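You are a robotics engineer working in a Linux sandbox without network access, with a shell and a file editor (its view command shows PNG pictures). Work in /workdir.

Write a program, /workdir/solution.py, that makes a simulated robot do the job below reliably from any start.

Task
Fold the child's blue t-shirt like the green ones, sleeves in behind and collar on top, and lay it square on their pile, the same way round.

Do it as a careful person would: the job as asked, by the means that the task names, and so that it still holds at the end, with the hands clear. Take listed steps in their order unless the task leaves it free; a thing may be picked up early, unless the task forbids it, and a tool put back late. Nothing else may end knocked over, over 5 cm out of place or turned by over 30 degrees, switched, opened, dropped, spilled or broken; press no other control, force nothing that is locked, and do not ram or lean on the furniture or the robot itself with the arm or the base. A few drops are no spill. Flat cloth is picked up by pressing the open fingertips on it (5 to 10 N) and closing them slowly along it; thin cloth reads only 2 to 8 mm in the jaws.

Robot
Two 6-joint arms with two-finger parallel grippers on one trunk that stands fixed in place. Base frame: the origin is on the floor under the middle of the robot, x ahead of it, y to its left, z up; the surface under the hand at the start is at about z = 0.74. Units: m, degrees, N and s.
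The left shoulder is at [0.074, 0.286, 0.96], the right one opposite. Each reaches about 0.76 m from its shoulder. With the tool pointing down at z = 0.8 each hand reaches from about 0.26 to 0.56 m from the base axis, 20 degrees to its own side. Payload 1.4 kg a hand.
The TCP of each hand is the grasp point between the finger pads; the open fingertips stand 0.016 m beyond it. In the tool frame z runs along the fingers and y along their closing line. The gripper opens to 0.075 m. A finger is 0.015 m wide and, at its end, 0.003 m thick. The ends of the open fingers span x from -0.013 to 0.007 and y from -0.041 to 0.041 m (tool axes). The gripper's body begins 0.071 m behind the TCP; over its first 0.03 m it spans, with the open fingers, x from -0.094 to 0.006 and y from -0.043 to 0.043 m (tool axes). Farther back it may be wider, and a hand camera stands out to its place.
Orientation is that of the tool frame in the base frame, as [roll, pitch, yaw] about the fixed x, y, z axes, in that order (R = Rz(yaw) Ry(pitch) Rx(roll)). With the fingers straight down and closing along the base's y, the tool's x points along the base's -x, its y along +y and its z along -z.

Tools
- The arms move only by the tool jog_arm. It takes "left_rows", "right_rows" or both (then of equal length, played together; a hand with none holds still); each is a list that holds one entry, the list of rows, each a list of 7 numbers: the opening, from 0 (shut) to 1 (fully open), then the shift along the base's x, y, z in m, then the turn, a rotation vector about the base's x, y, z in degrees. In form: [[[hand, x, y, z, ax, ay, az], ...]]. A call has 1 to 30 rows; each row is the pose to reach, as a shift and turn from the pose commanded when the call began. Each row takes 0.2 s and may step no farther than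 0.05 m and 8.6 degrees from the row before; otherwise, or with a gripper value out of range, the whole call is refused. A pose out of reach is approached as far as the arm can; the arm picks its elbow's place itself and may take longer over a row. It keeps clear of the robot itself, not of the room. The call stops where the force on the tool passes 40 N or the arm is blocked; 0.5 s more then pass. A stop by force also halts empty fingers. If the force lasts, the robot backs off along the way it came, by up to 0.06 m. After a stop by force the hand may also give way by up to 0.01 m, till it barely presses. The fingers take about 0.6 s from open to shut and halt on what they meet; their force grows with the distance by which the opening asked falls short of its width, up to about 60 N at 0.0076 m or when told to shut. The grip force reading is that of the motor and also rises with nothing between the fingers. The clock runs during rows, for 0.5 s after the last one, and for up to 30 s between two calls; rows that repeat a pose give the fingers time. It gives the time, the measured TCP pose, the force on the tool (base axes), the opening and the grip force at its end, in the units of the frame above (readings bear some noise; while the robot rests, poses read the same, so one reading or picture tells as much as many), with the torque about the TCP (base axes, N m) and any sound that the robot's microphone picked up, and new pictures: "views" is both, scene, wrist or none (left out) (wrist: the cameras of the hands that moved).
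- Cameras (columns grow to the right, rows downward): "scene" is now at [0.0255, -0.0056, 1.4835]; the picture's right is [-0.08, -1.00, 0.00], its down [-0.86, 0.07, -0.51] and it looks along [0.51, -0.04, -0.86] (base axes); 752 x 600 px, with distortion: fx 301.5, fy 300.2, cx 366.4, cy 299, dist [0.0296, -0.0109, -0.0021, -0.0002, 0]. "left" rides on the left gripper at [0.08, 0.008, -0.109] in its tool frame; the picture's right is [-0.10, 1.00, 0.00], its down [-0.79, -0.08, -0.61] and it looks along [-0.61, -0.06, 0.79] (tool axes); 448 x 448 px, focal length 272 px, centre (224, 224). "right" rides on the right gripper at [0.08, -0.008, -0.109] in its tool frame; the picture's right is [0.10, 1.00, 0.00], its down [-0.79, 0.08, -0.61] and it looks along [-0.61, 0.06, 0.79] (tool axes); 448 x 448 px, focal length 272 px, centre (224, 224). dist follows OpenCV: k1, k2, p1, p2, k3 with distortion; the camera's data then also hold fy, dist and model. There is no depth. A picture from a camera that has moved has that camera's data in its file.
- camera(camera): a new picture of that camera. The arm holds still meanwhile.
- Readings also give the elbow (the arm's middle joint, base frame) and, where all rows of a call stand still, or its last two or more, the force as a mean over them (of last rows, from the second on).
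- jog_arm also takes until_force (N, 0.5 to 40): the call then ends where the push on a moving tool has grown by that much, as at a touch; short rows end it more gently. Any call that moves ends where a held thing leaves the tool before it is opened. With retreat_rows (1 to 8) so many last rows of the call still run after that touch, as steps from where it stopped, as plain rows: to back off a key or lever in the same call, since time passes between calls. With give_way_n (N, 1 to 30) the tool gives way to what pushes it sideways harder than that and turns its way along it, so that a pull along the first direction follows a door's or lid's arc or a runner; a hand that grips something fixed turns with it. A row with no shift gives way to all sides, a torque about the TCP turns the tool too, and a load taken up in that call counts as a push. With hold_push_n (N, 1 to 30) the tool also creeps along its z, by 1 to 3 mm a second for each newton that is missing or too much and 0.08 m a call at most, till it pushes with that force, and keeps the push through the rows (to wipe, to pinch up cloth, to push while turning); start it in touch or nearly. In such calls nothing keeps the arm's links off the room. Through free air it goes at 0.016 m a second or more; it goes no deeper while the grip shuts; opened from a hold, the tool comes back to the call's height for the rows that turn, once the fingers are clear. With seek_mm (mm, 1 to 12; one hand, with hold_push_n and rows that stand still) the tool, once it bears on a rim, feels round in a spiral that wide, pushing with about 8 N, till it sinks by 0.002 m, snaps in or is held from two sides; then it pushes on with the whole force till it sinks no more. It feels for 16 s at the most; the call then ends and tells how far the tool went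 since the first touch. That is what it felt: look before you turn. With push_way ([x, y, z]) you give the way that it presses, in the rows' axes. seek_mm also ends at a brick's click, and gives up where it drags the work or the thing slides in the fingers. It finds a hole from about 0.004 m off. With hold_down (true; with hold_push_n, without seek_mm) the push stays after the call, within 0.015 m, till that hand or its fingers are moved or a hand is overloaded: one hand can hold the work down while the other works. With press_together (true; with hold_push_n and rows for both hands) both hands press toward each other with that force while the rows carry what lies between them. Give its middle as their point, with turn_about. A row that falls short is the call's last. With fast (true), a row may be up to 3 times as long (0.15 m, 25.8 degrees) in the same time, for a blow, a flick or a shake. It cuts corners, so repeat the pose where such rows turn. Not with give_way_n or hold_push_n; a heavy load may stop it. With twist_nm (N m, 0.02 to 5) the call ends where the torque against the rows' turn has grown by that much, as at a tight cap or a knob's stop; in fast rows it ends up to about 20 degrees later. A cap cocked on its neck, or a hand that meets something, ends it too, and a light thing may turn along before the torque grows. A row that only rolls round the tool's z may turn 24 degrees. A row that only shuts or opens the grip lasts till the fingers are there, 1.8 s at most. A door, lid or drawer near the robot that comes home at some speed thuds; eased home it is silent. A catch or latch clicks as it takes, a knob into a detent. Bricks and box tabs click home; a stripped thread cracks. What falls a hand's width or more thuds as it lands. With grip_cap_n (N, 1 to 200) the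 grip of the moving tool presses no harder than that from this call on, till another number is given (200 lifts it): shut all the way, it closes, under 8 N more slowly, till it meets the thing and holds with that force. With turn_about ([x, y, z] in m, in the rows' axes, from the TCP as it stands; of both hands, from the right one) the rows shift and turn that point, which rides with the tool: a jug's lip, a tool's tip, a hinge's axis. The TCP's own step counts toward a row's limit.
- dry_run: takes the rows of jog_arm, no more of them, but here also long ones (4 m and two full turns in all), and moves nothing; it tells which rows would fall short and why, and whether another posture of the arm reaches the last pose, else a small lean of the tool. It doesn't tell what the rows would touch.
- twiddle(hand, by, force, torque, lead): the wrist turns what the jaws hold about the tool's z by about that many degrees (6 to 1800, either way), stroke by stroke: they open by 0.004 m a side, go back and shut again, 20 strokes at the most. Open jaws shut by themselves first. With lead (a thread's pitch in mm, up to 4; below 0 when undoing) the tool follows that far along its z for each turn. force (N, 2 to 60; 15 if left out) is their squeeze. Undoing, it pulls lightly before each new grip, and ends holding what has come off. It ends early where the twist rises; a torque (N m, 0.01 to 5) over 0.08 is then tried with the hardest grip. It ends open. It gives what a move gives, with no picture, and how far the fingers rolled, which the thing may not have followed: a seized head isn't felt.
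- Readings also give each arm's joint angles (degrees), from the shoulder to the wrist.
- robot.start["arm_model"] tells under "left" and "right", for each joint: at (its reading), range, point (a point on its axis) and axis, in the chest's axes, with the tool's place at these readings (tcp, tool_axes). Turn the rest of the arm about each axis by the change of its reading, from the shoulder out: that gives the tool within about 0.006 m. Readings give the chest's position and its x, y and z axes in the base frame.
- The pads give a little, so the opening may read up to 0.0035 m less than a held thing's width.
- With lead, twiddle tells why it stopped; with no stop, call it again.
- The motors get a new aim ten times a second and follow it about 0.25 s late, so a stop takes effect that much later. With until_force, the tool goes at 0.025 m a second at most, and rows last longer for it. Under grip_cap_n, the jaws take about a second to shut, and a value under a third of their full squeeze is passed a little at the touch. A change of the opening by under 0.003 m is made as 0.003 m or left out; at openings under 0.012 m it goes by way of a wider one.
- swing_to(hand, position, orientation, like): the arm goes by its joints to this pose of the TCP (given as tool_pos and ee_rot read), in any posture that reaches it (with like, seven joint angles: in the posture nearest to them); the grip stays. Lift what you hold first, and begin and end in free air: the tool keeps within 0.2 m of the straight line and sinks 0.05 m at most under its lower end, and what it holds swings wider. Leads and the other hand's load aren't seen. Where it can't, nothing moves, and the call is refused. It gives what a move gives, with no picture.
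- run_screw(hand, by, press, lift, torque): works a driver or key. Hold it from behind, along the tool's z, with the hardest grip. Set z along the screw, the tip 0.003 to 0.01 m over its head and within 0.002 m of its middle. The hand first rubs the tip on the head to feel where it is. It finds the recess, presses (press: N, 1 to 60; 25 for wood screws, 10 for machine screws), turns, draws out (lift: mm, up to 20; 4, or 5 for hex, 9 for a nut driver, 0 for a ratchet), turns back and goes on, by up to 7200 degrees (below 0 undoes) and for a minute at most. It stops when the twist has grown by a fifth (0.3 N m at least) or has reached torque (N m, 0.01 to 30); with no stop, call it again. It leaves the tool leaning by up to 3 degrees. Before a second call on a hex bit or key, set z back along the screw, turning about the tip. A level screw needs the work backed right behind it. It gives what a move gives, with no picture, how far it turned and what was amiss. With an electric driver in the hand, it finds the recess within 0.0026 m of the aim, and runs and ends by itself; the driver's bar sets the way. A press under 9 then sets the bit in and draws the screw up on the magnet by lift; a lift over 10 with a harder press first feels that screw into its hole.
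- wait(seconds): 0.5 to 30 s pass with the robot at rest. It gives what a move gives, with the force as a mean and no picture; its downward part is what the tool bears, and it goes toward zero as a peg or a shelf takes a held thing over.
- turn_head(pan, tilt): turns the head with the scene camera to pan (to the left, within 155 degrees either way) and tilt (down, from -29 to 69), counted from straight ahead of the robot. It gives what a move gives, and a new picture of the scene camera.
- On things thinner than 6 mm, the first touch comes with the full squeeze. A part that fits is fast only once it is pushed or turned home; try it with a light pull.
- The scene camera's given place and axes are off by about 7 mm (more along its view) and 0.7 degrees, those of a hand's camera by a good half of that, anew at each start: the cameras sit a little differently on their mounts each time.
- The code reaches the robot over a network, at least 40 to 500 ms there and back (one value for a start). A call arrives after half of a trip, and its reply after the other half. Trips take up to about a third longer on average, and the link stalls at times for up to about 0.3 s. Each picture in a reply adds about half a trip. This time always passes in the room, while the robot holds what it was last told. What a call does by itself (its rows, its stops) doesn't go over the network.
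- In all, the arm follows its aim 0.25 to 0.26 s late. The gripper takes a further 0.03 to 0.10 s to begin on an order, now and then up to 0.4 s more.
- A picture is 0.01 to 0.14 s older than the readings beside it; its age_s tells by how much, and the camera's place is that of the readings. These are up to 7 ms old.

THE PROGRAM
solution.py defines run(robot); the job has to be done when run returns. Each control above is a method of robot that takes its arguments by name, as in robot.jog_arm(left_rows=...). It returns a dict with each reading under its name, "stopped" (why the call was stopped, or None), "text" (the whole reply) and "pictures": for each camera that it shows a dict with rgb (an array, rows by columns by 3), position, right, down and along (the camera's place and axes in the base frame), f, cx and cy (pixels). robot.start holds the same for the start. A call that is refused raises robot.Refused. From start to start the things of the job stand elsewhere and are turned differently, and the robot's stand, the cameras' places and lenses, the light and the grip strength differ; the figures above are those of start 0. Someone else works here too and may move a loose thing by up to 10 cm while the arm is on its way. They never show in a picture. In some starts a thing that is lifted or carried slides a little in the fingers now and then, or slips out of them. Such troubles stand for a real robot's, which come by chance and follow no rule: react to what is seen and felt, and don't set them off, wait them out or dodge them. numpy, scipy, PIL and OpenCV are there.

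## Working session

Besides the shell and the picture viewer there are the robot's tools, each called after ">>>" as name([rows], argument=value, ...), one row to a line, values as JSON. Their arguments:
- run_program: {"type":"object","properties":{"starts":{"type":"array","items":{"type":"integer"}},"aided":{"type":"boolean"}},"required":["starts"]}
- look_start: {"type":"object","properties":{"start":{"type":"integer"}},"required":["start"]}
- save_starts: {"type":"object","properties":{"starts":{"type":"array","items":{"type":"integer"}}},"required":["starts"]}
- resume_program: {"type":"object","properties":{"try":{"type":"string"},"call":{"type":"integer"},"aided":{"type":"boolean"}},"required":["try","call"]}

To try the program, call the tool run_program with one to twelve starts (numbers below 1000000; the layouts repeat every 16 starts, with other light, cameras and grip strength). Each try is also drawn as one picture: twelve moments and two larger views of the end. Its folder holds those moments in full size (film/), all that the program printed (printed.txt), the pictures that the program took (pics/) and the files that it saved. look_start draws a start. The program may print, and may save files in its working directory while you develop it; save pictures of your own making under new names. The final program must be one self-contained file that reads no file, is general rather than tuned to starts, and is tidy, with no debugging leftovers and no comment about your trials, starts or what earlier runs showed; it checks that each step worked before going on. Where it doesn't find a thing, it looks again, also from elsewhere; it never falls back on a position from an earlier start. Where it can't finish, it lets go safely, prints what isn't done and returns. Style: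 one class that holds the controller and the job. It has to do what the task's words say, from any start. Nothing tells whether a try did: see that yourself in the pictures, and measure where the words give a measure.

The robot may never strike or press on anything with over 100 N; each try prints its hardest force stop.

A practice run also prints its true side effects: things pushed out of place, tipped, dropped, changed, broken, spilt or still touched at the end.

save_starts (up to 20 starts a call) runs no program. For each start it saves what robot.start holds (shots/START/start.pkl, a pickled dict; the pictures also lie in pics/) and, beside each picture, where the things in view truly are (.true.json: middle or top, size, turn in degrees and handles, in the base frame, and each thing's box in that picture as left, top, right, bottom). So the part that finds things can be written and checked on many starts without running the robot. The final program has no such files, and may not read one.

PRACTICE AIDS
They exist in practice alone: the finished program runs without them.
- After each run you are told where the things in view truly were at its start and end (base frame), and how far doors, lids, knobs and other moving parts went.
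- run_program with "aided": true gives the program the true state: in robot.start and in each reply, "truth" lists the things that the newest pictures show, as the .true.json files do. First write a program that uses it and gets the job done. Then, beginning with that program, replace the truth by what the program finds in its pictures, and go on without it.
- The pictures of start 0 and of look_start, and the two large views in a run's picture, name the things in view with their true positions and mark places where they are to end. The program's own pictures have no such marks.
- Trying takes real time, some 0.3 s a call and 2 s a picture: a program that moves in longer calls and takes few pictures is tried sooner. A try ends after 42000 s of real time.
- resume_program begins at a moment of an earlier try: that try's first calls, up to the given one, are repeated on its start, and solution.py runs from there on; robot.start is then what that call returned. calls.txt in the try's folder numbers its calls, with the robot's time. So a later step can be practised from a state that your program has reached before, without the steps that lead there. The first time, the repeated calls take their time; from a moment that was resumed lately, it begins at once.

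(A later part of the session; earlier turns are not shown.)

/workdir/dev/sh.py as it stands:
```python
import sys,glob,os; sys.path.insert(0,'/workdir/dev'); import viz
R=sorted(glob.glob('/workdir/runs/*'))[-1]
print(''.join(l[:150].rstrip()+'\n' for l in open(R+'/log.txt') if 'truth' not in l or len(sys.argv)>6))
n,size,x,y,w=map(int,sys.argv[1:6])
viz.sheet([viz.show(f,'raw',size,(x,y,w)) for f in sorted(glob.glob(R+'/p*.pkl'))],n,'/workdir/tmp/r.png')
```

```bash
cd /workdir && ls dev src runs | head -120 && cat dev/f8.py && cat dev/f6.py
```

```text
dev:
base.py
chk.py
chk2.py
devtools.py
e1.py
e10.py
e11.py
e12.py
e13.py
e14.py
e15.py
e16.py
e2.py
e3.py
e4.py
e5.py
e6.py
e7.py
e8.py
e9.py
f1.py
f2.py
f3.py
f4.py
f5.py
f6.py
f7.py
f8.py
kin.py
lib.py
mk.py
mk2.py
mock.py
sh.py
viz.py

runs:
002_start1
003_start9
004_start1
004_start12
004_start13
004_start2
004_start3
004_start5
005_start0
005_start10
005_start13
005_start14
005_start3
005_start9
006_start0
006_start13
006_start14
006_start6
006_start7
006_start9
007_start0
007_start10
007_start11
007_start12
007_start14
007_start2
007_start3
007_start4
007_start6
007_start7
007_start8
007_start9
008_start0
008_start9
009_start7
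010_start7
011_start7
012_start7
013_start7
014_start7
015_start7
016_start7
017_start7
018_start7
019_start7
020_start7
021_start7
022_start7
023_start7
024_start7
025_start7
026_start7
027_start7

src:
a_head.py
b_arms.py
c_sight.py
def run(robot):
    j=begin(robot,ShirtFolder)
    cam=snap(j,'pushed'); pl=j.find_pile(cam); a=pl.heading; A=unit(a); c=pl.centre+A*0.008
    O=j.outline(cam,0.748); m,hd,l,w=j.rectangle(O); hd=-4; V=unit(hd); U=unit(hd+90); m,l,w=j.extent(O,hd); print(m,hd,l,w)
    P={}; F=lambda h,b,tau:turn(at(unit(b-90),0),tau)@tool(b-90*SIDE[h],25)
    for h in HANDS:
        sd=SIDE[h]; Q=np.c_[(O-m)@U*sd,(O-m)@V]; u=0.072; v=Q[abs(Q[:,0]-u)<0.004][:,1].min()
        t=at(m+U*sd*u+V*(v+0.022),TABLE); P[h]=(t,j.leant(h,t,F(h,hd,18))); print(h,t,j.joints(h,*P[h])[0],P[h][1][:,1])
    print('clear',j.clearance(P))
    if not j.pinch(P,1.0): print('NO GRIP')
    for h in HANDS: snap(j,'pinched',h)
    gap=abs((P['left'][0]-P['right'][0])[:2]@U)+0.004; m=(P['left'][0]+P['right'][0])[:2]/2
    def way(pts): return {h:[(t,j.leant(h,t,F(h,b,0))) for p,z,b in pts for t in [at(p+unit(b+90)*SIDE[h]*gap/2,z)]] for h in HANDS}
    near=c-A*0.1145; T=0.782
    w=way([(m+V*0.005,0.78,hd),(m+V*0.06,0.90,hd),(m+V*0.10,1.0,hd)]); check(j,w); j.move(w,0.04); snap(j,'lift')
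    if j.robot.K[4,2]<0.9: return
    w=way([(near-A*0.005,T+0.23,a)]); j.move(w,0.04)
    for h in HANDS: snap(j,'hang',h)
    w=way([(near-A*0.005,T+0.185,a),(near+A*0.025,T+0.145,a),(near+A*0.10,T+0.075,a),(near+A*0.15,T+0.04,a),(near+A*0.18,T+0.02,a)]); check(j,w); j.move(w,0.03)
    for h in HANDS: snap(j,'down',h)
    j.let_go({h:A*0.04 for h in HANDS},0.4)
    snap(j,'laid'); print(j.robot.blue)
class J(ShirtFolder):
    @staticmethod
    def arc(p,q,top,z0,z1,n):
        for k in range(1,n+1):
            a=np.pi*k/n; f=(1-np.cos(a))/2; yield f,at(p+(q-p)*f,z0+(z1-z0)*f+top*np.sin(a))
    def edgefold(j,h,p,q,hd,top,end,sweep):
        V=unit(hd); pose=next(g for k in range(12) if (g:=j.grip_pose(h,p-V*0.004*k,hd)))
        q=q+pose[0][:2]-p
        if not j.pinch({h:pose}): print('NO GRIP')
        w={h:[(t,j.leant(h,t,tool(hd),4)) for f,t in j.arc(pose[0][:2],q,top,TABLE+0.01,end,6)]}
        j.move(w,0.035); j.let_go({h:(q-p)/norm(q-p)*sweep})
    def sides(j):
        cam=snap(j,'flat'); O=j.outline(cam); n,V,U,L=frame(O); hd=bearing(V); print(n,V,L)
        half=0.083
        for h in HANDS:
            sd=SIDE[h]; O=j.outline(cam); Q=np.c_[(O-n)@U*sd,(O-n)@V]; W=lambda u,v:n+U*sd*u+V*v
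            F=Q[Q[:,1]<0.22]; S=F[np.argmax(F@[1,-0.35])]; print('sleeve',S)
            j.edgefold(h,W(S[0]-0.008,S[1]+0.005),W(2*half-(S[0]-0.02)+0.012,S[1]+0.005),hd,0.075,0.758,0.035)
            cam=snap(j,'sleeve'); O=j.outline(cam); Q=np.c_[(O-n)@U*sd,(O-n)@V]
            F=Q[Q[:,1]>L-0.08]; su,sv=F[np.argmax(F@[1,0.6])]; print('hem',su,sv)
            j.edgefold(h,W(su-0.005,sv-0.012),W(2*half-(0.145-0.018)+0.012,L-0.015),hd,0.03,0.754,0.03)
            cam=snap(j,'side')
    def half(j):
        cam=snap(j,'strip'); O=j.outline(cam,0.748); m,hd,L,w=j.rectangle(O); V=unit(hd); U=unit(hd+90); n=m+V*((O-m)@V).min(); print(n,hd,L,w)
        P={}; ways={}
        for h in HANDS:
            sd=SIDE[h]; d=(V+U*sd)/2**.5; c=O[np.argmax(O@d)]; P[h]=next(g for k in range(12) if (g:=j.grip_pose(h,c-d*0.012-V*0.004*k,hd-45*sd))); print(h,c,P[h][0])
        if not j.pinch(P,0.5): print('NO GRIP')
        gap=abs((P['left'][0]-P['right'][0])[:2]@U)+0.004
        for h in HANDS:
            sd=SIDE[h]; p=P[h][0][:2]; q=n+V*0.065+U*sd*gap/2; h0=bearing(P[h][1][:2,2])
            ways[h]=[(t,j.leant(h,t,tool(h0+(hd-95*sd-h0)*min(1,f*1.3),28))) for f,t in j.arc(p,q,0.12,TABLE+0.012,0.765,8)]
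        j.move(ways,0.04)
        for h in HANDS: snap(j,'down',h)
        j.let_go({h:-V*0.02 for h in HANDS},0.25)
        snap(j,'packet')
    def shove(j,h,c,a,d):
        U=unit(a+90); e=U*np.sign(U@d); p=c-e*0.0945
        R=lambda t:j.leant(h,t,tool(bearing(e)+180,-20))
        t0=at(p-e*0.035,0.75); t1=at(p,0.75); t2=at(p+d,0.75); t3=at(p+d-e*0.03,0.755)
        j.move({h:j.way_to(h,t0,R(t0),1.0)+[(t0,R(t0))]})
        j.move({h:[(t1,R(t1)),(t2,R(t2)),(t2,R(t2)),(t3,R(t3))]},0.02); j.rest(h)
    def transfer(j,fast=False):
        cam=snap(j,'pushed'); pl=j.find_pile(cam); a=pl.heading; A=unit(a); c=pl.centre+A*0.008; print(pl)
        O=j.outline(cam,0.755); m,hd,l,w=j.rectangle(O); hd=wrap(hd,90); V=unit(hd); U=unit(hd+90); print(m,hd,j.extent(O,hd))
        P={}
        for h in HANDS:
            sd=SIDE[h]; k=O[np.argmax(O@(V+U*sd))]; t=at(k-U*sd*0.018-V*0.008,TABLE)
            P[h]=(t,j.leant(h,t,tool(hd-90*sd,28),4,hd-90*sd))
        if not j.pinch(P,0.7): print('NO GRIP')
        gap=norm(P['left'][0]-P['right'][0])+0.004; m=(P['left'][0]+P['right'][0])[:2]/2
        def way(pts): return {h:[(t,j.leant(h,t,tool(b-90*SIDE[h],28))) for p,z,b in pts for t in [at(p+unit(b+90)*SIDE[h]*gap/2,z)]] for h in HANDS}
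        near=c-A*0.1145; T=0.782
        j.move(way([(m-V*0.01,0.78,hd),(m-V*0.07,0.90,hd),(m-V*0.10,1.02,hd),(near+A*0.25,T+0.24,a)]),0.04); snap(j,'hang')
        j.move(way([(near+A*0.25,T+0.20,a),(near+A*0.22,T+0.16,a),(near+A*0.14,T+0.09,a),(near+A*0.07,T+0.045,a),(near+A*0.025,T+0.02,a)]),0.03)
        for h in HANDS: snap(j,'down',h)
        j.let_go({h:-A*0.02 for h in HANDS},0.45)
        snap(j,'laid'); print(j.robot.blue)
def frame(O):
    F=O[O[:,0]>O[:,0].max()-0.2]
    l=F[np.argmax(F@[1,1])]; r=F[np.argmax(F@[1,-1])]; N=O[O[:,0]<O[:,0].min()+0.012]; n=(N[np.argmax(N[:,1])]+N[np.argmin(N[:,1])])/2
    o=(l+r)/2; L=norm(o-n); V=(o-n)/L
    return n,V,np.array([-V[1],V[0]]),L
```

>>> resume_program(try="027_start7", call=88, aided=true)

```text
start 7: the program ran to its end; ended at 222 s after 7 calls; force stops 1, the hardest at 40 N; side effects: guest pile was pushed out of place; guest tee is still touched; picture: runs/028_start7/film.png
truly, at the start (base frame, m): blue t-shirt middle [0.445, -0.035, 0.766], its own corners (two of the hem, then the upper outer ends) [[0.462, -0.044, 0.741], [0.435, 0.018, 0.741], [0.417, 0.056, 0.745], [0.503, -0.116, 0.741]], the middle of its top edge [0.458, 0.079, 0.741], 24% lying open; folded green t-shirt middle [0.48, -0.357, 0.771], turned -86.0 degrees; folded green t-shirt middle [0.481, -0.352, 0.75], turned -89.0 degrees
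truly, at the end (base frame, m): blue t-shirt middle [0.372, 0.059, 0.817], its own corners (two of the hem, then the upper outer ends) [[0.372, -0.005, 0.964], [0.388, 0.091, 1.004], [0.366, 0.035, 0.747], [0.365, 0.086, 0.761]], the middle of its top edge [0.263, 0.045, 0.742], 23% lying open; folded green t-shirt middle [0.477, -0.227, 0.771], turned -86.0 degrees; folded green t-shirt middle [0.479, -0.221, 0.75], turned -88.0 degrees
```

```bash
cd /workdir && cat runs/028_start7/log.txt; cat runs/028_start7/calls.txt | tail -12; ls runs/028_start7; python3 dev/sh.py 4 440 290 110 280 1
```

```text
   pic1 truth [[0.285, 0.013, 0.748], [0.298, 0.103, 0.787], [0.365, 0.016, 0.747], [0.383, 0.068, 0.756], [0.268, 0.051, 0.742]] 0.28 0.793
[0.365 0.052] -4 0.22259344686304883 0.21770821969807833
left [0.306 0.128 0.74 ] [-33.566  17.513 153.52  -18.712 -13.262  61.176] [ 0.949 -0.066  0.309]
right [ 0.288 -0.015  0.74 ] [ 55.894  26.589 137.281 -14.289  -1.736 -34.6  ] [-0.949  0.066 -0.309]
clear 0.015265799972971606
pinch<run t=216.9 w=9 |l [0.309 0.13  0.771] e[ 3  2 -1] F[0 1 4] w74.9 |r [ 0.287 -0.02   0.769] e[-1 -5 -2] F[0 0 2] w74.9
pinch<run t=218.1 w=20 STOP=stopped in row 3 (right hand): the force on the tool passed its limit at 40 N (the readings are from after the stop); the commanded pose is now the measured one |l [0.307 0.133 0.758] e[10 -2 23] F[ 0  0 -1] w74.9 |r [ 0.286 -0.02   0.757] e[ 6  4 25] F[-1 -1  1] w74.9
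     > stops so far: 1, the hardest at 40 N
NO GRIP
   pic2 truth [[0.285, 0.013, 0.748], [0.299, 0.104, 0.787], [0.365, 0.016, 0.747], [0.383, 0.068, 0.756], [0.268, 0.051, 0.742]] 0.28 0.792
   pic3 truth [[0.285, 0.013, 0.748], [0.299, 0.104, 0.787], [0.365, 0.016, 0.747], [0.383, 0.068, 0.756], [0.268, 0.051, 0.742]] 0.28 0.792
   check  9 clear 0.019 slack [9, 15]
run<<module> t=221.4 w=69 |l [0.402 0.126 0.999] e[ 0  2 -1] F[-8  1 -5] w2.7 |r [ 0.39  -0.024  0.999] e[-2  0 -1] F[-8 -5 -5] w2.3
     > stops so far: 1, the hardest at 40 N
   pic4 truth [[0.373, -0.005, 0.963], [0.387, 0.09, 1.005], [0.366, 0.035, 0.747], [0.365, 0.086, 0.761], [0.263, 0.045, 0.742]] 0.23 1.032
84 201.1 s camera
85 204.3 s jog_arm
86 207.5 s jog_arm
87 210.4 s jog_arm
88 210.6 s camera
89 210.9 s camera
90 216.9 s jog_arm
91 218.1 s jog_arm
92 218.3 s camera
93 218.6 s camera
94 221.4 s jog_arm
95 221.6 s camera
calls.txt
film
film.png
log.txt
p01_scene_pushed.pkl
p02_left_pinched.pkl
p03_right_pinched.pkl
p04_scene_lift.pkl
pics
printed.txt
solution.py
state.pkl
   pic1 truth [[0.285, 0.013, 0.748], [0.298, 0.103, 0.787], [0.365, 0.016, 0.747], [0.383, 0.068, 0.756], [0.268, 0.051, 0.742]] 0.28 0.793
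[0.365 0.052] -4 0.22259344686304883 0.21770821969807833
left [0.306 0.128 0.74 ] [-33.566  17.513 153.52  -18.712 -13.262  61.176] [ 0.949 -0.066  0.309]
right [ 0.288 -0.015  0.74 ] [ 55.894  26.589 137.281 -14.289  -1.736 -34.6  ] [-0.949  0.066 -0.309]
clear 0.015265799972971606
pinch<run t=216.9 w=9 |l [0.309 0.13  0.771] e[ 3  2 -1] F[0 1 4] w74.9 |r [ 0.287 -0.02   0.769] e[-1 -5 -2] F[0 0 2] w74.9
pinch<run t=218.1 w=20 STOP=stopped in row 3 (right hand): the force on the tool passed its limit at 40 N (the readings are from after the stop); the
     > stops so far: 1, the hardest at 40 N
NO GRIP
   pic2 truth [[0.285, 0.013, 0.748], [0.299, 0.104, 0.787], [0.365, 0.016, 0.747], [0.383, 0.068, 0.756], [0.268, 0.051, 0.742]] 0.28 0.792
   pic3 truth [[0.285, 0.013, 0.748], [0.299, 0.104, 0.787], [0.365, 0.016, 0.747], [0.383, 0.068, 0.756], [0.268, 0.051, 0.742]] 0.28 0.792
   check  9 clear 0.019 slack [9, 15]
run<<module> t=221.4 w=69 |l [0.402 0.126 0.999] e[ 0  2 -1] F[-8  1 -5] w2.7 |r [ 0.39  -0.024  0.999] e[-2  0 -1] F[-8 -5 -5] w2.3
     > stops so far: 1, the hardest at 40 N
   pic4 truth [[0.373, -0.005, 0.963], [0.387, 0.09, 1.005], [0.366, 0.035, 0.747], [0.365, 0.086, 0.761], [0.263, 0.045, 0.742]] 0.23 1.032
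```

```bash
cd /workdir && cat src/a_head.py src/b_arms.py src/c_sight.py; cat dev/devtools.py dev/mk2.py dev/sh.py
```

```text
"""Folds the blue t-shirt and lays it on the pile of green ones."""
from collections import namedtuple

import cv2
import numpy as np
from scipy.optimize import least_squares
from scipy.spatial.transform import Rotation

HANDS = ("left", "right")
SIDE = {"left": 1, "right": -1}
OTHER = {"left": "right", "right": "left"}
ARM_BASE = {"left": np.array([0.06, 0.3]), "right": np.array([0.06, -0.3])}
TABLE = 0.74
PILE_TOP = TABLE + 0.042
UP = np.array([0.0, 0.0, 1.0])
FINGERTIP = np.array([-0.003, 0.0, 0.016])
WRIST = np.array([-0.044, 0.0, -0.1663])
JAW = 0.075
# Balls (tool frame, radius) that cover fingers, gripper body, wrist and hand camera.
HAND_BALLS = np.array([
    [-0.004, 0, 0.004, 0.018], [-0.02, 0, -0.04, 0.04], [-0.044, 0, -0.085, 0.06],
    [-0.044, 0, -0.13, 0.035], [-0.044, 0, -0.166, 0.04], [0.085, 0, -0.112, 0.022],
    [0.04, 0, -0.12, 0.012]])

Pile = namedtuple("Pile", "centre heading length width")


def norm(v):
    return np.linalg.norm(v, axis=-1)


def unit(degrees):
    return np.array([np.cos(np.radians(degrees)), np.sin(np.radians(degrees))])


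def bearing(v):
    return np.degrees(np.arctan2(v[1], v[0]))


def wrap(degrees, period=360):
    return (degrees + period / 2) % period - period / 2


def at(p, z):
    return np.array([p[0], p[1], z])


def turn(axis, degrees):
    return Rotation.from_rotvec(np.multiply(axis, degrees), degrees=True).as_matrix()


def tool(heading=0.0, lean=0.0, roll=0.0):
    """Fingers down, leant toward the heading; with no roll they close across it."""
    return turn(UP, heading) @ turn([0, 1, 0], -lean) @ turn(UP, roll) @ np.diag([-1.0, 1, -1])


def project(cam, points):
    d = np.asarray(points, float) - cam["position"]
    z = np.maximum(d @ np.array(cam["along"]), 1e-3)
    x, y = d @ np.array(cam["right"]) / z, d @ np.array(cam["down"]) / z
    if "dist" in cam:
        k1, k2, p1, p2, k3 = cam["dist"]
        r2 = np.minimum(x * x + y * y, 4)
        g = 1 + k1 * r2 + k2 * r2 ** 2 + k3 * r2 ** 3
        x, y = (x * g + 2 * p1 * x * y + p2 * (r2 + 2 * x * x),
                y * g + p1 * (r2 + 2 * y * y) + 2 * p2 * x * y)
    return np.stack([cam["cx"] + cam["f"] * x, cam["cy"] + cam.get("fy", cam["f"]) * y], -1)


def on_plane(cam, pixels, z):
    lens = np.array([[cam["f"], 0, cam["cx"]], [0, cam.get("fy", cam["f"]), cam["cy"]], [0, 0, 1.0]])
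    xy = cv2.undistortPoints(np.asarray(pixels, float).reshape(-1, 1, 2), lens,
                             np.array(cam.get("dist", np.zeros(5)), float)).reshape(-1, 2)
    ray = xy[:, :1] * cam["right"] + xy[:, 1:] * cam["down"] + cam["along"]
    length = (z - cam["position"][2]) / np.minimum(ray[:, 2], -0.05)
    return (cam["position"] + ray * length[:, None])[:, :2]


class ShirtFolder:
    """Controller and job."""

    def __init__(self, robot):
        self.robot = robot
        self.reading = robot.start
        self.opening = {hand: 1.0 for hand in HANDS}
        self.tip_offset = {hand: np.zeros(3) for hand in HANDS}
        self.camera_error = np.zeros(6)
        self.aim = {}
        for hand in HANDS:
            self.adopt(hand)
        self.table = self.pile = None

    # ---------------------------------------------------------------- arm model

    @staticmethod
    def azimuth(hand, p):
        return bearing(np.asarray(p)[:2] - ARM_BASE[hand])

    def joints(self, hand, tip, frame):
        """The six joint angles for a fingertip pose, and how far the arm is stretched."""
        wrist = tip + frame @ (WRIST - FINGERTIP)
        swing = self.azimuth(hand, wrist)
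        out, across, z = at(unit(swing), 0), at(unit(swing + 90), 0), frame[:, 2]
        yaw = np.degrees(np.arcsin(np.clip(z @ across, -1, 1)))
        pitch = np.arctan2(z @ out, -z[2])
        r = norm(wrist[:2] - ARM_BASE[hand]) - 0.02 - 0.074 * np.sin(pitch)
        h = wrist[2] - 0.96 + 0.074 * np.cos(pitch)
        stretch, upper, fore = np.hypot(r, h), 0.264, 0.2522
        d, line = np.clip(stretch, 0.05, upper + fore - 1e-6), np.arctan2(r, h)
        shoulder = np.degrees(line - np.arccos((upper ** 2 + d * d - fore ** 2) / (2 * upper * d)))
        elbow = np.degrees(line + np.arccos((fore ** 2 + d * d - upper ** 2) / (2 * fore * d))) + 13.76 - shoulder
        axis = -out * np.cos(pitch) - UP * np.sin(pitch)
        roll = np.degrees(np.arctan2(axis @ frame[:, 1] * -1, axis @ frame[:, 0]))
        return np.array([swing, shoulder, elbow, 180 - np.degrees(pitch) - shoulder - elbow, yaw, roll]), stretch

    def slack(self, hand, tip, frame):
        """About how many degrees a pose lies inside the arm's limits."""
        q, stretch = self.joints(hand, tip, frame)
        return min((0.512 - stretch) * 500, 140 - abs(q[0]), 118 - q[1], q[1] + 88, 170 - q[2],
                   88 - abs(q[3]), 80 - abs(q[4]), 118 - abs(q[5]))

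    def leant(self, hand, tip, frame, margin=4, heading=None):
        """The frame, leant (outward, or toward a heading) no more than it takes to reach the tip."""
        axis = at(unit((self.azimuth(hand, tip) if heading is None else heading) - 90), 0)
        best, most = frame, -np.inf
        for lean in sorted(range(-60, 111, 2), key=lambda a: abs(a - 0.1)):
            candidate = turn(axis, lean) @ frame
            slack = self.slack(hand, tip, candidate)
            if slack >= margin:
                return candidate
            if slack > most:
                best, most = candidate, slack
        return best

    def balls(self, hand, tip, frame):
        """Balls that cover the hand and the arm."""
        q, _ = self.joints(hand, tip, frame)
        out = at(unit(q[0]), 0)

        def link(degrees):
            return out * np.sin(np.radians(degrees)) + UP * np.cos(np.radians(degrees))

        shoulder = at(ARM_BASE[hand], 0.96) + 0.02 * out
        elbow = shoulder + 0.264 * link(q[1])
        crook = elbow + 0.06 * link(q[1] + q[2] - 90)
        wrist = crook + 0.245 * link(q[1] + q[2])
        centres = tip + (HAND_BALLS[:, :3] - FINGERTIP) @ frame.T
        arm = [(centres[4] + 0.045 * link(q[1:4].sum() - 90), 0.04), (wrist, 0.048), (elbow, 0.05),
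               ((elbow + shoulder) / 2, 0.04)] + [(wrist + (crook - wrist) * k / 4, 0.04) for k in (1, 2, 3, 4)]
        return np.r_[np.c_[centres, HAND_BALLS[:, 3]], [[*centre, radius] for centre, radius in arm]]

    def clearance(self, poses):
        """The least room between the arms, the robot's mounting plate and the table."""
        left, right = (self.balls(hand, *poses.get(hand, self.aim[hand])[:2]) for hand in HANDS)
        both = np.r_[left[1:9], right[1:9]]
        arms = (norm(left[:, None, :3] - right[None, :, :3]) - left[:, None, 3] - right[None, :, 3]).min()
        plate = norm(np.maximum(np.abs(both[:, :3] - [0, 0, 0.87]) - [0.15, 0.41, 0.015], 0)) - both[:, 3]
        rear = np.r_[left[4:9], right[4:9]]
        return min(arms - 0.02, plate.min(), (rear[:, 2] - rear[:, 3]).min() - TABLE)

    # ---------------------------------------------------------------- moving

    def frame(self, hand):
        return Rotation.from_euler("xyz", self.reading[hand + "_ee_rot"], degrees=True).as_matrix()

    def tip(self, hand):
        return np.array(self.reading[hand + "_tool_pos"]) + self.frame(hand) @ FINGERTIP + self.tip_offset[hand]

    def holds(self, hand):
        return self.reading[hand + "_gripper_width"] > 0.0008

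    def adopt(self, hand):
        self.aim[hand] = (self.tip(hand), self.frame(hand))

    def rows(self, ways, step=0.047):
        """Cuts ways, lists of (tip, frame[, opening[, rows]]) for each hand, into reachable rows."""
        def between(a, b, share):
            change = Rotation.from_matrix(b[1] @ a[1].T).as_rotvec(degrees=True)
            return a[0] + (b[0] - a[0]) * share, turn(change, share) @ a[1], b[2]

        def count(a, b):
            shift = norm(b[0] - a[0] - (b[1] - a[1]) @ FINGERTIP)
            change = np.degrees(Rotation.from_matrix(b[1] @ a[1].T).magnitude())
            return int(np.ceil(max(shift / step, change / 8.3, 1)))

        rows = [{hand: (*self.aim[hand], self.opening[hand]) for hand in ways}]
        for stage in zip(*ways.values()):
            start, goal, least = rows[-1], {}, 1
            for hand, (tip, frame, *more) in zip(ways, stage):
                opening = more[0] if more and more[0] is not None else start[hand][2]
                goal[hand] = (np.asarray(tip, float), self.leant(hand, tip, frame, 2), opening)
                least = max([least] + more[1:])
            n = max([least] + [count(start[hand], goal[hand]) for hand in ways])
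            for k in range(1, n + 1):
                last, row = rows[-1], {}
                for hand in ways:
                    tip, frame, opening = between(start[hand], goal[hand], k / n)
                    row[hand] = (tip, self.leant(hand, tip, frame, 1), opening)
                m = max(count(last[hand], row[hand]) for hand in ways)
                rows += [{hand: between(last[hand], row[hand], j / m) for hand in ways} for j in range(1, m + 1)]
        return rows[1:]

    def move(self, ways, step=0.047):
        """Plays the ways; tells whether the arms got through them."""
        rows = self.rows(ways, step)
        for first in range(0, len(rows), 30):
            batch, orders = rows[first:first + 30], {}
            for hand in ways:
                tip0, frame0 = self.aim[hand]
                orders[hand + "_rows"] = [[
                    [float(opening), *(tip - tip0 - (frame - frame0) @ FINGERTIP).tolist(),
                     *Rotation.from_matrix(frame @ frame0.T).as_rotvec(degrees=True).tolist()]
                    for tip, frame, opening in (row[hand] for row in batch)]]
                self.aim[hand], self.opening[hand] = batch[-1][hand][:2], batch[-1][hand][2]
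            self.reading = self.robot.jog_arm(**orders)
            short = "out of reach" in self.reading["text"] and any(
                norm(self.tip(hand) - self.aim[hand][0]) > 0.03 for hand in ways)
            if self.reading["stopped"] or short:
                for hand in ways:
                    self.adopt(hand)
                return False
        return True

    @staticmethod
    def rest_pose(hand):
        return np.array([0.2, 0.55 * SIDE[hand], 0.98]), tool(60 * SIDE[hand], 10)

    def way_to_rest(self, hand, tip, frame):
        return [(at(tip, max(tip[2] + 0.01, 0.87)), frame), self.rest_pose(hand)]

    def rest(self, *hands):
        """Takes the hands up and out of the scene camera's view."""
        for _ in range(3):
            hands = [hand for hand in hands if norm(self.tip(hand) - self.rest_pose(hand)[0]) > 0.03]
            if hands:
                self.move({hand: self.way_to_rest(hand, *self.aim[hand]) for hand in hands})

    def grip_pose(self, hand, p, heading, z=TABLE):
        """A pose at p with both fingertips level, closing across the heading as nearly as the arm allows."""
        tip, own = at(p, z), self.azimuth(hand, p)
        for share in np.linspace(1, 0, 6):
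            way = own + share * wrap(heading - own, 180)
            frame = self.leant(hand, tip + 0.02 * UP, tool(way), 5, way)
            camera = tip + frame @ (HAND_BALLS[5, :3] - FINGERTIP)
            if self.slack(hand, tip, frame) > 2 and camera[2] - HAND_BALLS[5, 3] > TABLE + 0.003:
                return tip, frame
        return None

    def way_to(self, hand, tip, frame, opening):
        here = self.aim[hand][0]
        return [(at((here + 2 * tip) / 3, max(0.89, tip[2] + 0.1)), frame, opening),
                (tip + 0.07 * UP, frame), (tip + 0.02 * UP, frame)]

    def pinch(self, poses, opening=0.5, push=6.0):
        """Presses the open fingertips on the cloth and shuts them slowly along it."""
        def rise(frame, width):
            """How far the middle of tilted jaws stands above their lower fingertip."""
            return UP * abs(frame[2, 1]) * JAW * width / 2

        if not self.move({hand: self.way_to(hand, tip + rise(frame, opening), frame, opening)
                          for hand, (tip, frame) in poses.items()}):
            return False
        ways, steps = {}, 6 if opening < 0.75 else 8
        for hand, (tip, frame) in poses.items():
            depth = push * norm(tip[:2] - ARM_BASE[hand]) / 170
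            inward = -at(unit(self.azimuth(hand, tip)), 0)
            low = tip + inward * (0.65 * depth + 0.004) + UP * (0.003 - depth)
            widths = [opening] * 2 + [opening * max(k, 0) / steps for k in range(steps, -2, -1)]
            ways[hand] = [(tip + inward * 0.003 + UP * 0.004 + rise(frame, opening), frame)] + [
                (low + 0.0025 * UP * (k % 2) + rise(frame, width), frame, width) for k, width in enumerate(widths)]
        return self.move(ways) and all(self.holds(hand) for hand in poses)

    def let_go(self, sweeps, opening=0.22):
        """Opens a little, strokes the cloth's edge flat along each hand's sweep and goes to rest."""
        ways = {}
        for hand, sweep in sweeps.items():
            tip, frame = self.aim[hand]
            end = tip + at(sweep, 0.002)
            ways[hand] = [(tip, frame, opening, 2), (end, frame, None, 2)] + self.way_to_rest(hand, end, frame)
        self.move(ways)
        self.rest(*sweeps)

    # ---------------------------------------------------------------- seeing

    @staticmethod
    def corrected(cam, error):
        twist = Rotation.from_rotvec(error[3:]).as_matrix()
        return dict(cam, position=cam["position"] + error[:3],
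                    **{axis: twist @ cam[axis] for axis in ("right", "down", "along")})

    def look(self):
        return self.corrected(self.robot.camera(camera="scene")["pictures"]["scene"], self.camera_error)

    @staticmethod
    def channels(cam):
        return np.moveaxis(cv2.GaussianBlur(cam["rgb"].astype(np.float32), (0, 0), 0.7), 2, 0)

    def blue(self, cam):
        r, g, b = self.channels(cam)
        return (b - r > 0.12 * (b + r) + 3) & (b > g)

    def green(self, cam):
        r, g, b = self.channels(cam)
        mask = (g - r > 0.07 * (g + r) + 2) & (g - b > 0.07 * (g + b) + 2)
        return cv2.morphologyEx(mask.astype(np.uint8), cv2.MORPH_OPEN, np.ones((3, 3), np.uint8)) > 0

    @staticmethod
    def contour(mask):
        """The border of the largest patch in pixels, or None."""
        found, _ = cv2.findContours(mask.astype(np.uint8), cv2.RETR_EXTERNAL, cv2.CHAIN_APPROX_NONE)
        largest = max(found, key=cv2.contourArea, default=None)
        return largest[:, 0] if largest is not None and cv2.contourArea(largest) > 300 else None

    def outline(self, cam, z=TABLE + 0.005):
        border = self.contour(self.blue(cam))
        return None if border is None else on_plane(cam, border, z)

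    @staticmethod
    def top_view(cam, centre, heading, size, z, cell=0.002):
        """The picture as seen from above, with the heading up; size is (length, width)."""
        along, across = np.meshgrid(*(np.arange(s / 2, -s / 2, -cell) for s in size), indexing="ij")
        ground = centre + along[..., None] * unit(heading) + across[..., None] * unit(heading + 90)
        pixels = project(cam, np.dstack([ground, np.full(along.shape, z)])).astype(np.float32)
        return cv2.remap(np.ascontiguousarray(cam["rgb"]), pixels[..., 0], pixels[..., 1],
                         cv2.INTER_CUBIC).astype(np.float32)

    @staticmethod
    def rectangle(points):
        """Centre, heading of the long side, length and width of the rectangle that most points lie on."""
        centre, size, heading = cv2.minAreaRect(points.astype(np.float32))

        def misfit(x):
            local = np.abs((points - x[:2]) @ np.c_[unit(x[2]), unit(x[2] + 90)])
            return (local - x[3:] / 2).max(axis=1)

        x = least_squares(misfit, [*centre, heading, *size], loss="cauchy", f_scale=0.003,
                          x_scale=[0.01, 0.01, 3, 0.01, 0.01]).x
        if x[3] < x[4]:
            x[2:] = x[2] + 90, x[4], x[3]
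        return x[:2], wrap(x[2], 180), x[3], x[4]

    @staticmethod
    def extent(points, heading):
        """Centre, length and width of the box round the points, with half a pixel added on every side."""
        axes = np.c_[unit(heading), unit(heading + 90)]
        low, high = (points @ axes).min(axis=0), (points @ axes).max(axis=0)
        return axes @ (low + high) / 2, *(high - low + 0.004)

    def find_table(self, cam, inside):
        """The table's near edge as (inward heading, distance from the origin): a straight step from dark to light."""
        cell = 0.005
        best = (-np.inf, 0.0, 0.0)
        for heading in np.arange(-70, 70.1, 1.0):
            centre = inside - unit(heading) * 0.26
            view = self.top_view(cam, centre, heading, (0.4, 1.0), TABLE, cell)
            level = np.log(view.mean(axis=2) + 10)
            step = np.clip(level[:-3] - level[3:], -0.25, 0.25).mean(axis=1)
            depth = centre @ unit(heading) + 0.2 - (np.arange(len(step)) + 1.5) * cell
            best = max(best, (step.max(), heading, depth[step.argmax()]))
        return best[1:]

    def find_pile(self, cam):
        """Centre, collar heading, length and width of the top green shirt, or None."""
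        border = self.contour(self.green(cam))
        if border is None:
            return None
        mask = cv2.fillPoly(np.zeros(cam["rgb"].shape[:2], np.uint8), [border], 1) > 0
        shade = self.channels(cam)[1]
        face = (mask & (shade > 0.72 * np.median(shade[mask]))).astype(np.uint8)
        border = self.contour(cv2.morphologyEx(face, cv2.MORPH_OPEN, np.ones((5, 5), np.uint8)))
        if border is None:
            return None
        rim = on_plane(cam, border, PILE_TOP - 0.016)
        heading = self.rectangle(rim)[1]
        centre, length, width = self.extent(rim, heading)
        view = self.top_view(cam, centre, heading, (length - 0.05, 0.11), PILE_TOP - 0.01)[..., 1]
        detail = np.abs(cv2.GaussianBlur(view, (0, 0), 1.5) - cv2.GaussianBlur(view, (0, 0), 5))
        if detail[-25:].mean() > detail[:25].mean():
            heading = wrap(heading + 180)
        return Pile(centre, heading, length, width)


import time, pickle, sys
np.set_printoptions(precision=3,suppress=True,linewidth=160)
def print(*a,**k):
    with open('log.txt','a') as f: f.write(' '.join(map(str,a))+'\n')
class Tap:
    """logs calls, keeps pictures and state"""
    def __init__(s,robot): s.r=robot; s.start=robot.start; s.Refused=robot.Refused; s.n=0; s.t0=time.time(); s.job=None; s.tag=''
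    def who(s):
        f=sys._getframe(2); names=[]
        while f and len(names)<2:
            if f.f_code.co_name not in('move','<dictcomp>','look','photo'): names.append(f.f_code.co_name)
            f=f.f_back
        return names
    def jog_arm(s,**k):
        rep=s.r.jog_arm(**k); j=s.job; j.reading=rep
        o=f"{'<'.join(s.who())} t={rep['t']:.1f} w={time.time()-s.t0:.0f}"+(f" STOP={rep['stopped']}" if rep['stopped'] else '')
        for h in HANDS:
            if h+'_rows' in k: o+=f" |{h[0]} {j.tip(h)} e{np.round(1000*(j.tip(h)-j.aim[h][0])).astype(int)} F{np.round(rep[h+'_force']).astype(int)} w{rep[h+'_gripper_width']*1000:.1f}"
        print(o)
        for l in rep['text'].split('\n'):
            if not l.startswith(('t:','left_','right_','chest','head pan','left joints','right joints','truth','stopped')): print('     >',l[:200])
        s.dump(rep['t']); return rep
    def dump(s,t):
        d={k:v for k,v in vars(s.job).items() if k not in('robot','reading','cam','background')}
        with open('state.pkl','ab') as f: pickle.dump((t,d),f)
    def camera(s,camera):
        rep=s.r.camera(camera=camera); j=s.job; s.n+=1; c=rep['pictures'][camera]
        if camera=='scene' and hasattr(j,'corrected'): c=j.corrected(c,j.camera_error)
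        tr=rep.get('truth',[]); tr=tr['things'] if isinstance(tr,dict) else tr
        pickle.dump(dict(c,truth=tr,tips={h:j.tip(h) for h in HANDS},Rs={h:j.frame(h) for h in HANDS},open=dict(j.opening),table=j.table,pile=j.pile),open(f'p{s.n:02d}_{camera}_{s.tag or s.who()[0]}.pkl','wb')); s.tag=''
        s.truth=tr
        for t in tr:
            if 'blue' in t['name']: s.K=np.array(t['own_corners']+[t['neck']]); s.blue=t; print(f'   pic{s.n} truth',s.K.tolist(),t['lies_open'],t['top_z'])
        s.dump(j.reading['t']); return rep
    def __getattr__(s,k): return getattr(s.r,k)
def begin(robot,cls):
    tap=Tap(robot); j=tap.job=cls(tap)
    if 'STATE' in globals(): vars(j).update(pickle.loads(bytes.fromhex(STATE)))
    return j
def snap(j,tag,cam='scene'):
    j.robot.tag=tag; c=j.robot.camera(cam)['pictures'][cam]
    return j.corrected(c,j.camera_error) if cam=='scene' else c
def check(j,ways,tag=''):
    rows=j.rows(ways); print('   check',tag,len(rows),'clear',round(min(j.clearance(r) for r in rows),3),'slack',[round(min(j.slack(h,*r[h][:2]) for r in rows)) for h in ways])
"""mk2.py EXPERIMENT [TRY CALL]: builds solution.py from src + devtools + experiment"""
import sys,glob,pickle,os,numpy as np
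src=''.join(open(f).read() for f in sorted(glob.glob('/workdir/src/[a-y]_*.py'))); head=''
if len(sys.argv)>2:
    tr,call=sys.argv[2:4]; D=f'/workdir/runs/{tr}/'
    t=[float(l.split()[1]) for l in open(D+'calls.txt') if l.split()[0]==call][0]
    if os.path.exists(D+'state.pkl'):
        S=[]; f=open(D+'state.pkl','rb')
        while f.peek(1): S.append(pickle.load(f))
        ts=max(s[0] for s in S if s[0]<=t+0.06); d=[s for s in S if s[0]==ts][-1][1]
    else:
        st=min((eval(l) for l in open(D+'state.txt')),key=lambda s:abs(s['t']-t)); ts=st['t']
        d=dict(aim={h:tuple(map(np.array,v)) for h,v in st['cmd'].items()},opening=st['open'],camera_error=np.array(st['fix']),tip_offset={h:np.array(v) for h,v in st['off'].items()})
    print('resume',t,ts); head=f'STATE={pickle.dumps(d).hex()!r}\n'
open('/workdir/solution.py','w').write(head+src+open('/workdir/dev/devtools.py').read()+open('/workdir/dev/'+sys.argv[1]).read())
import sys,glob,os; sys.path.insert(0,'/workdir/dev'); import viz
R=sorted(glob.glob('/workdir/runs/*'))[-1]
print(''.join(l[:150].rstrip()+'\n' for l in open(R+'/log.txt') if 'truth' not in l or len(sys.argv)>6))
n,size,x,y,w=map(int,sys.argv[1:6])
viz.sheet([viz.show(f,'raw',size,(x,y,w)) for f in sorted(glob.glob(R+'/p*.pkl'))],n,'/workdir/tmp/r.png')
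```

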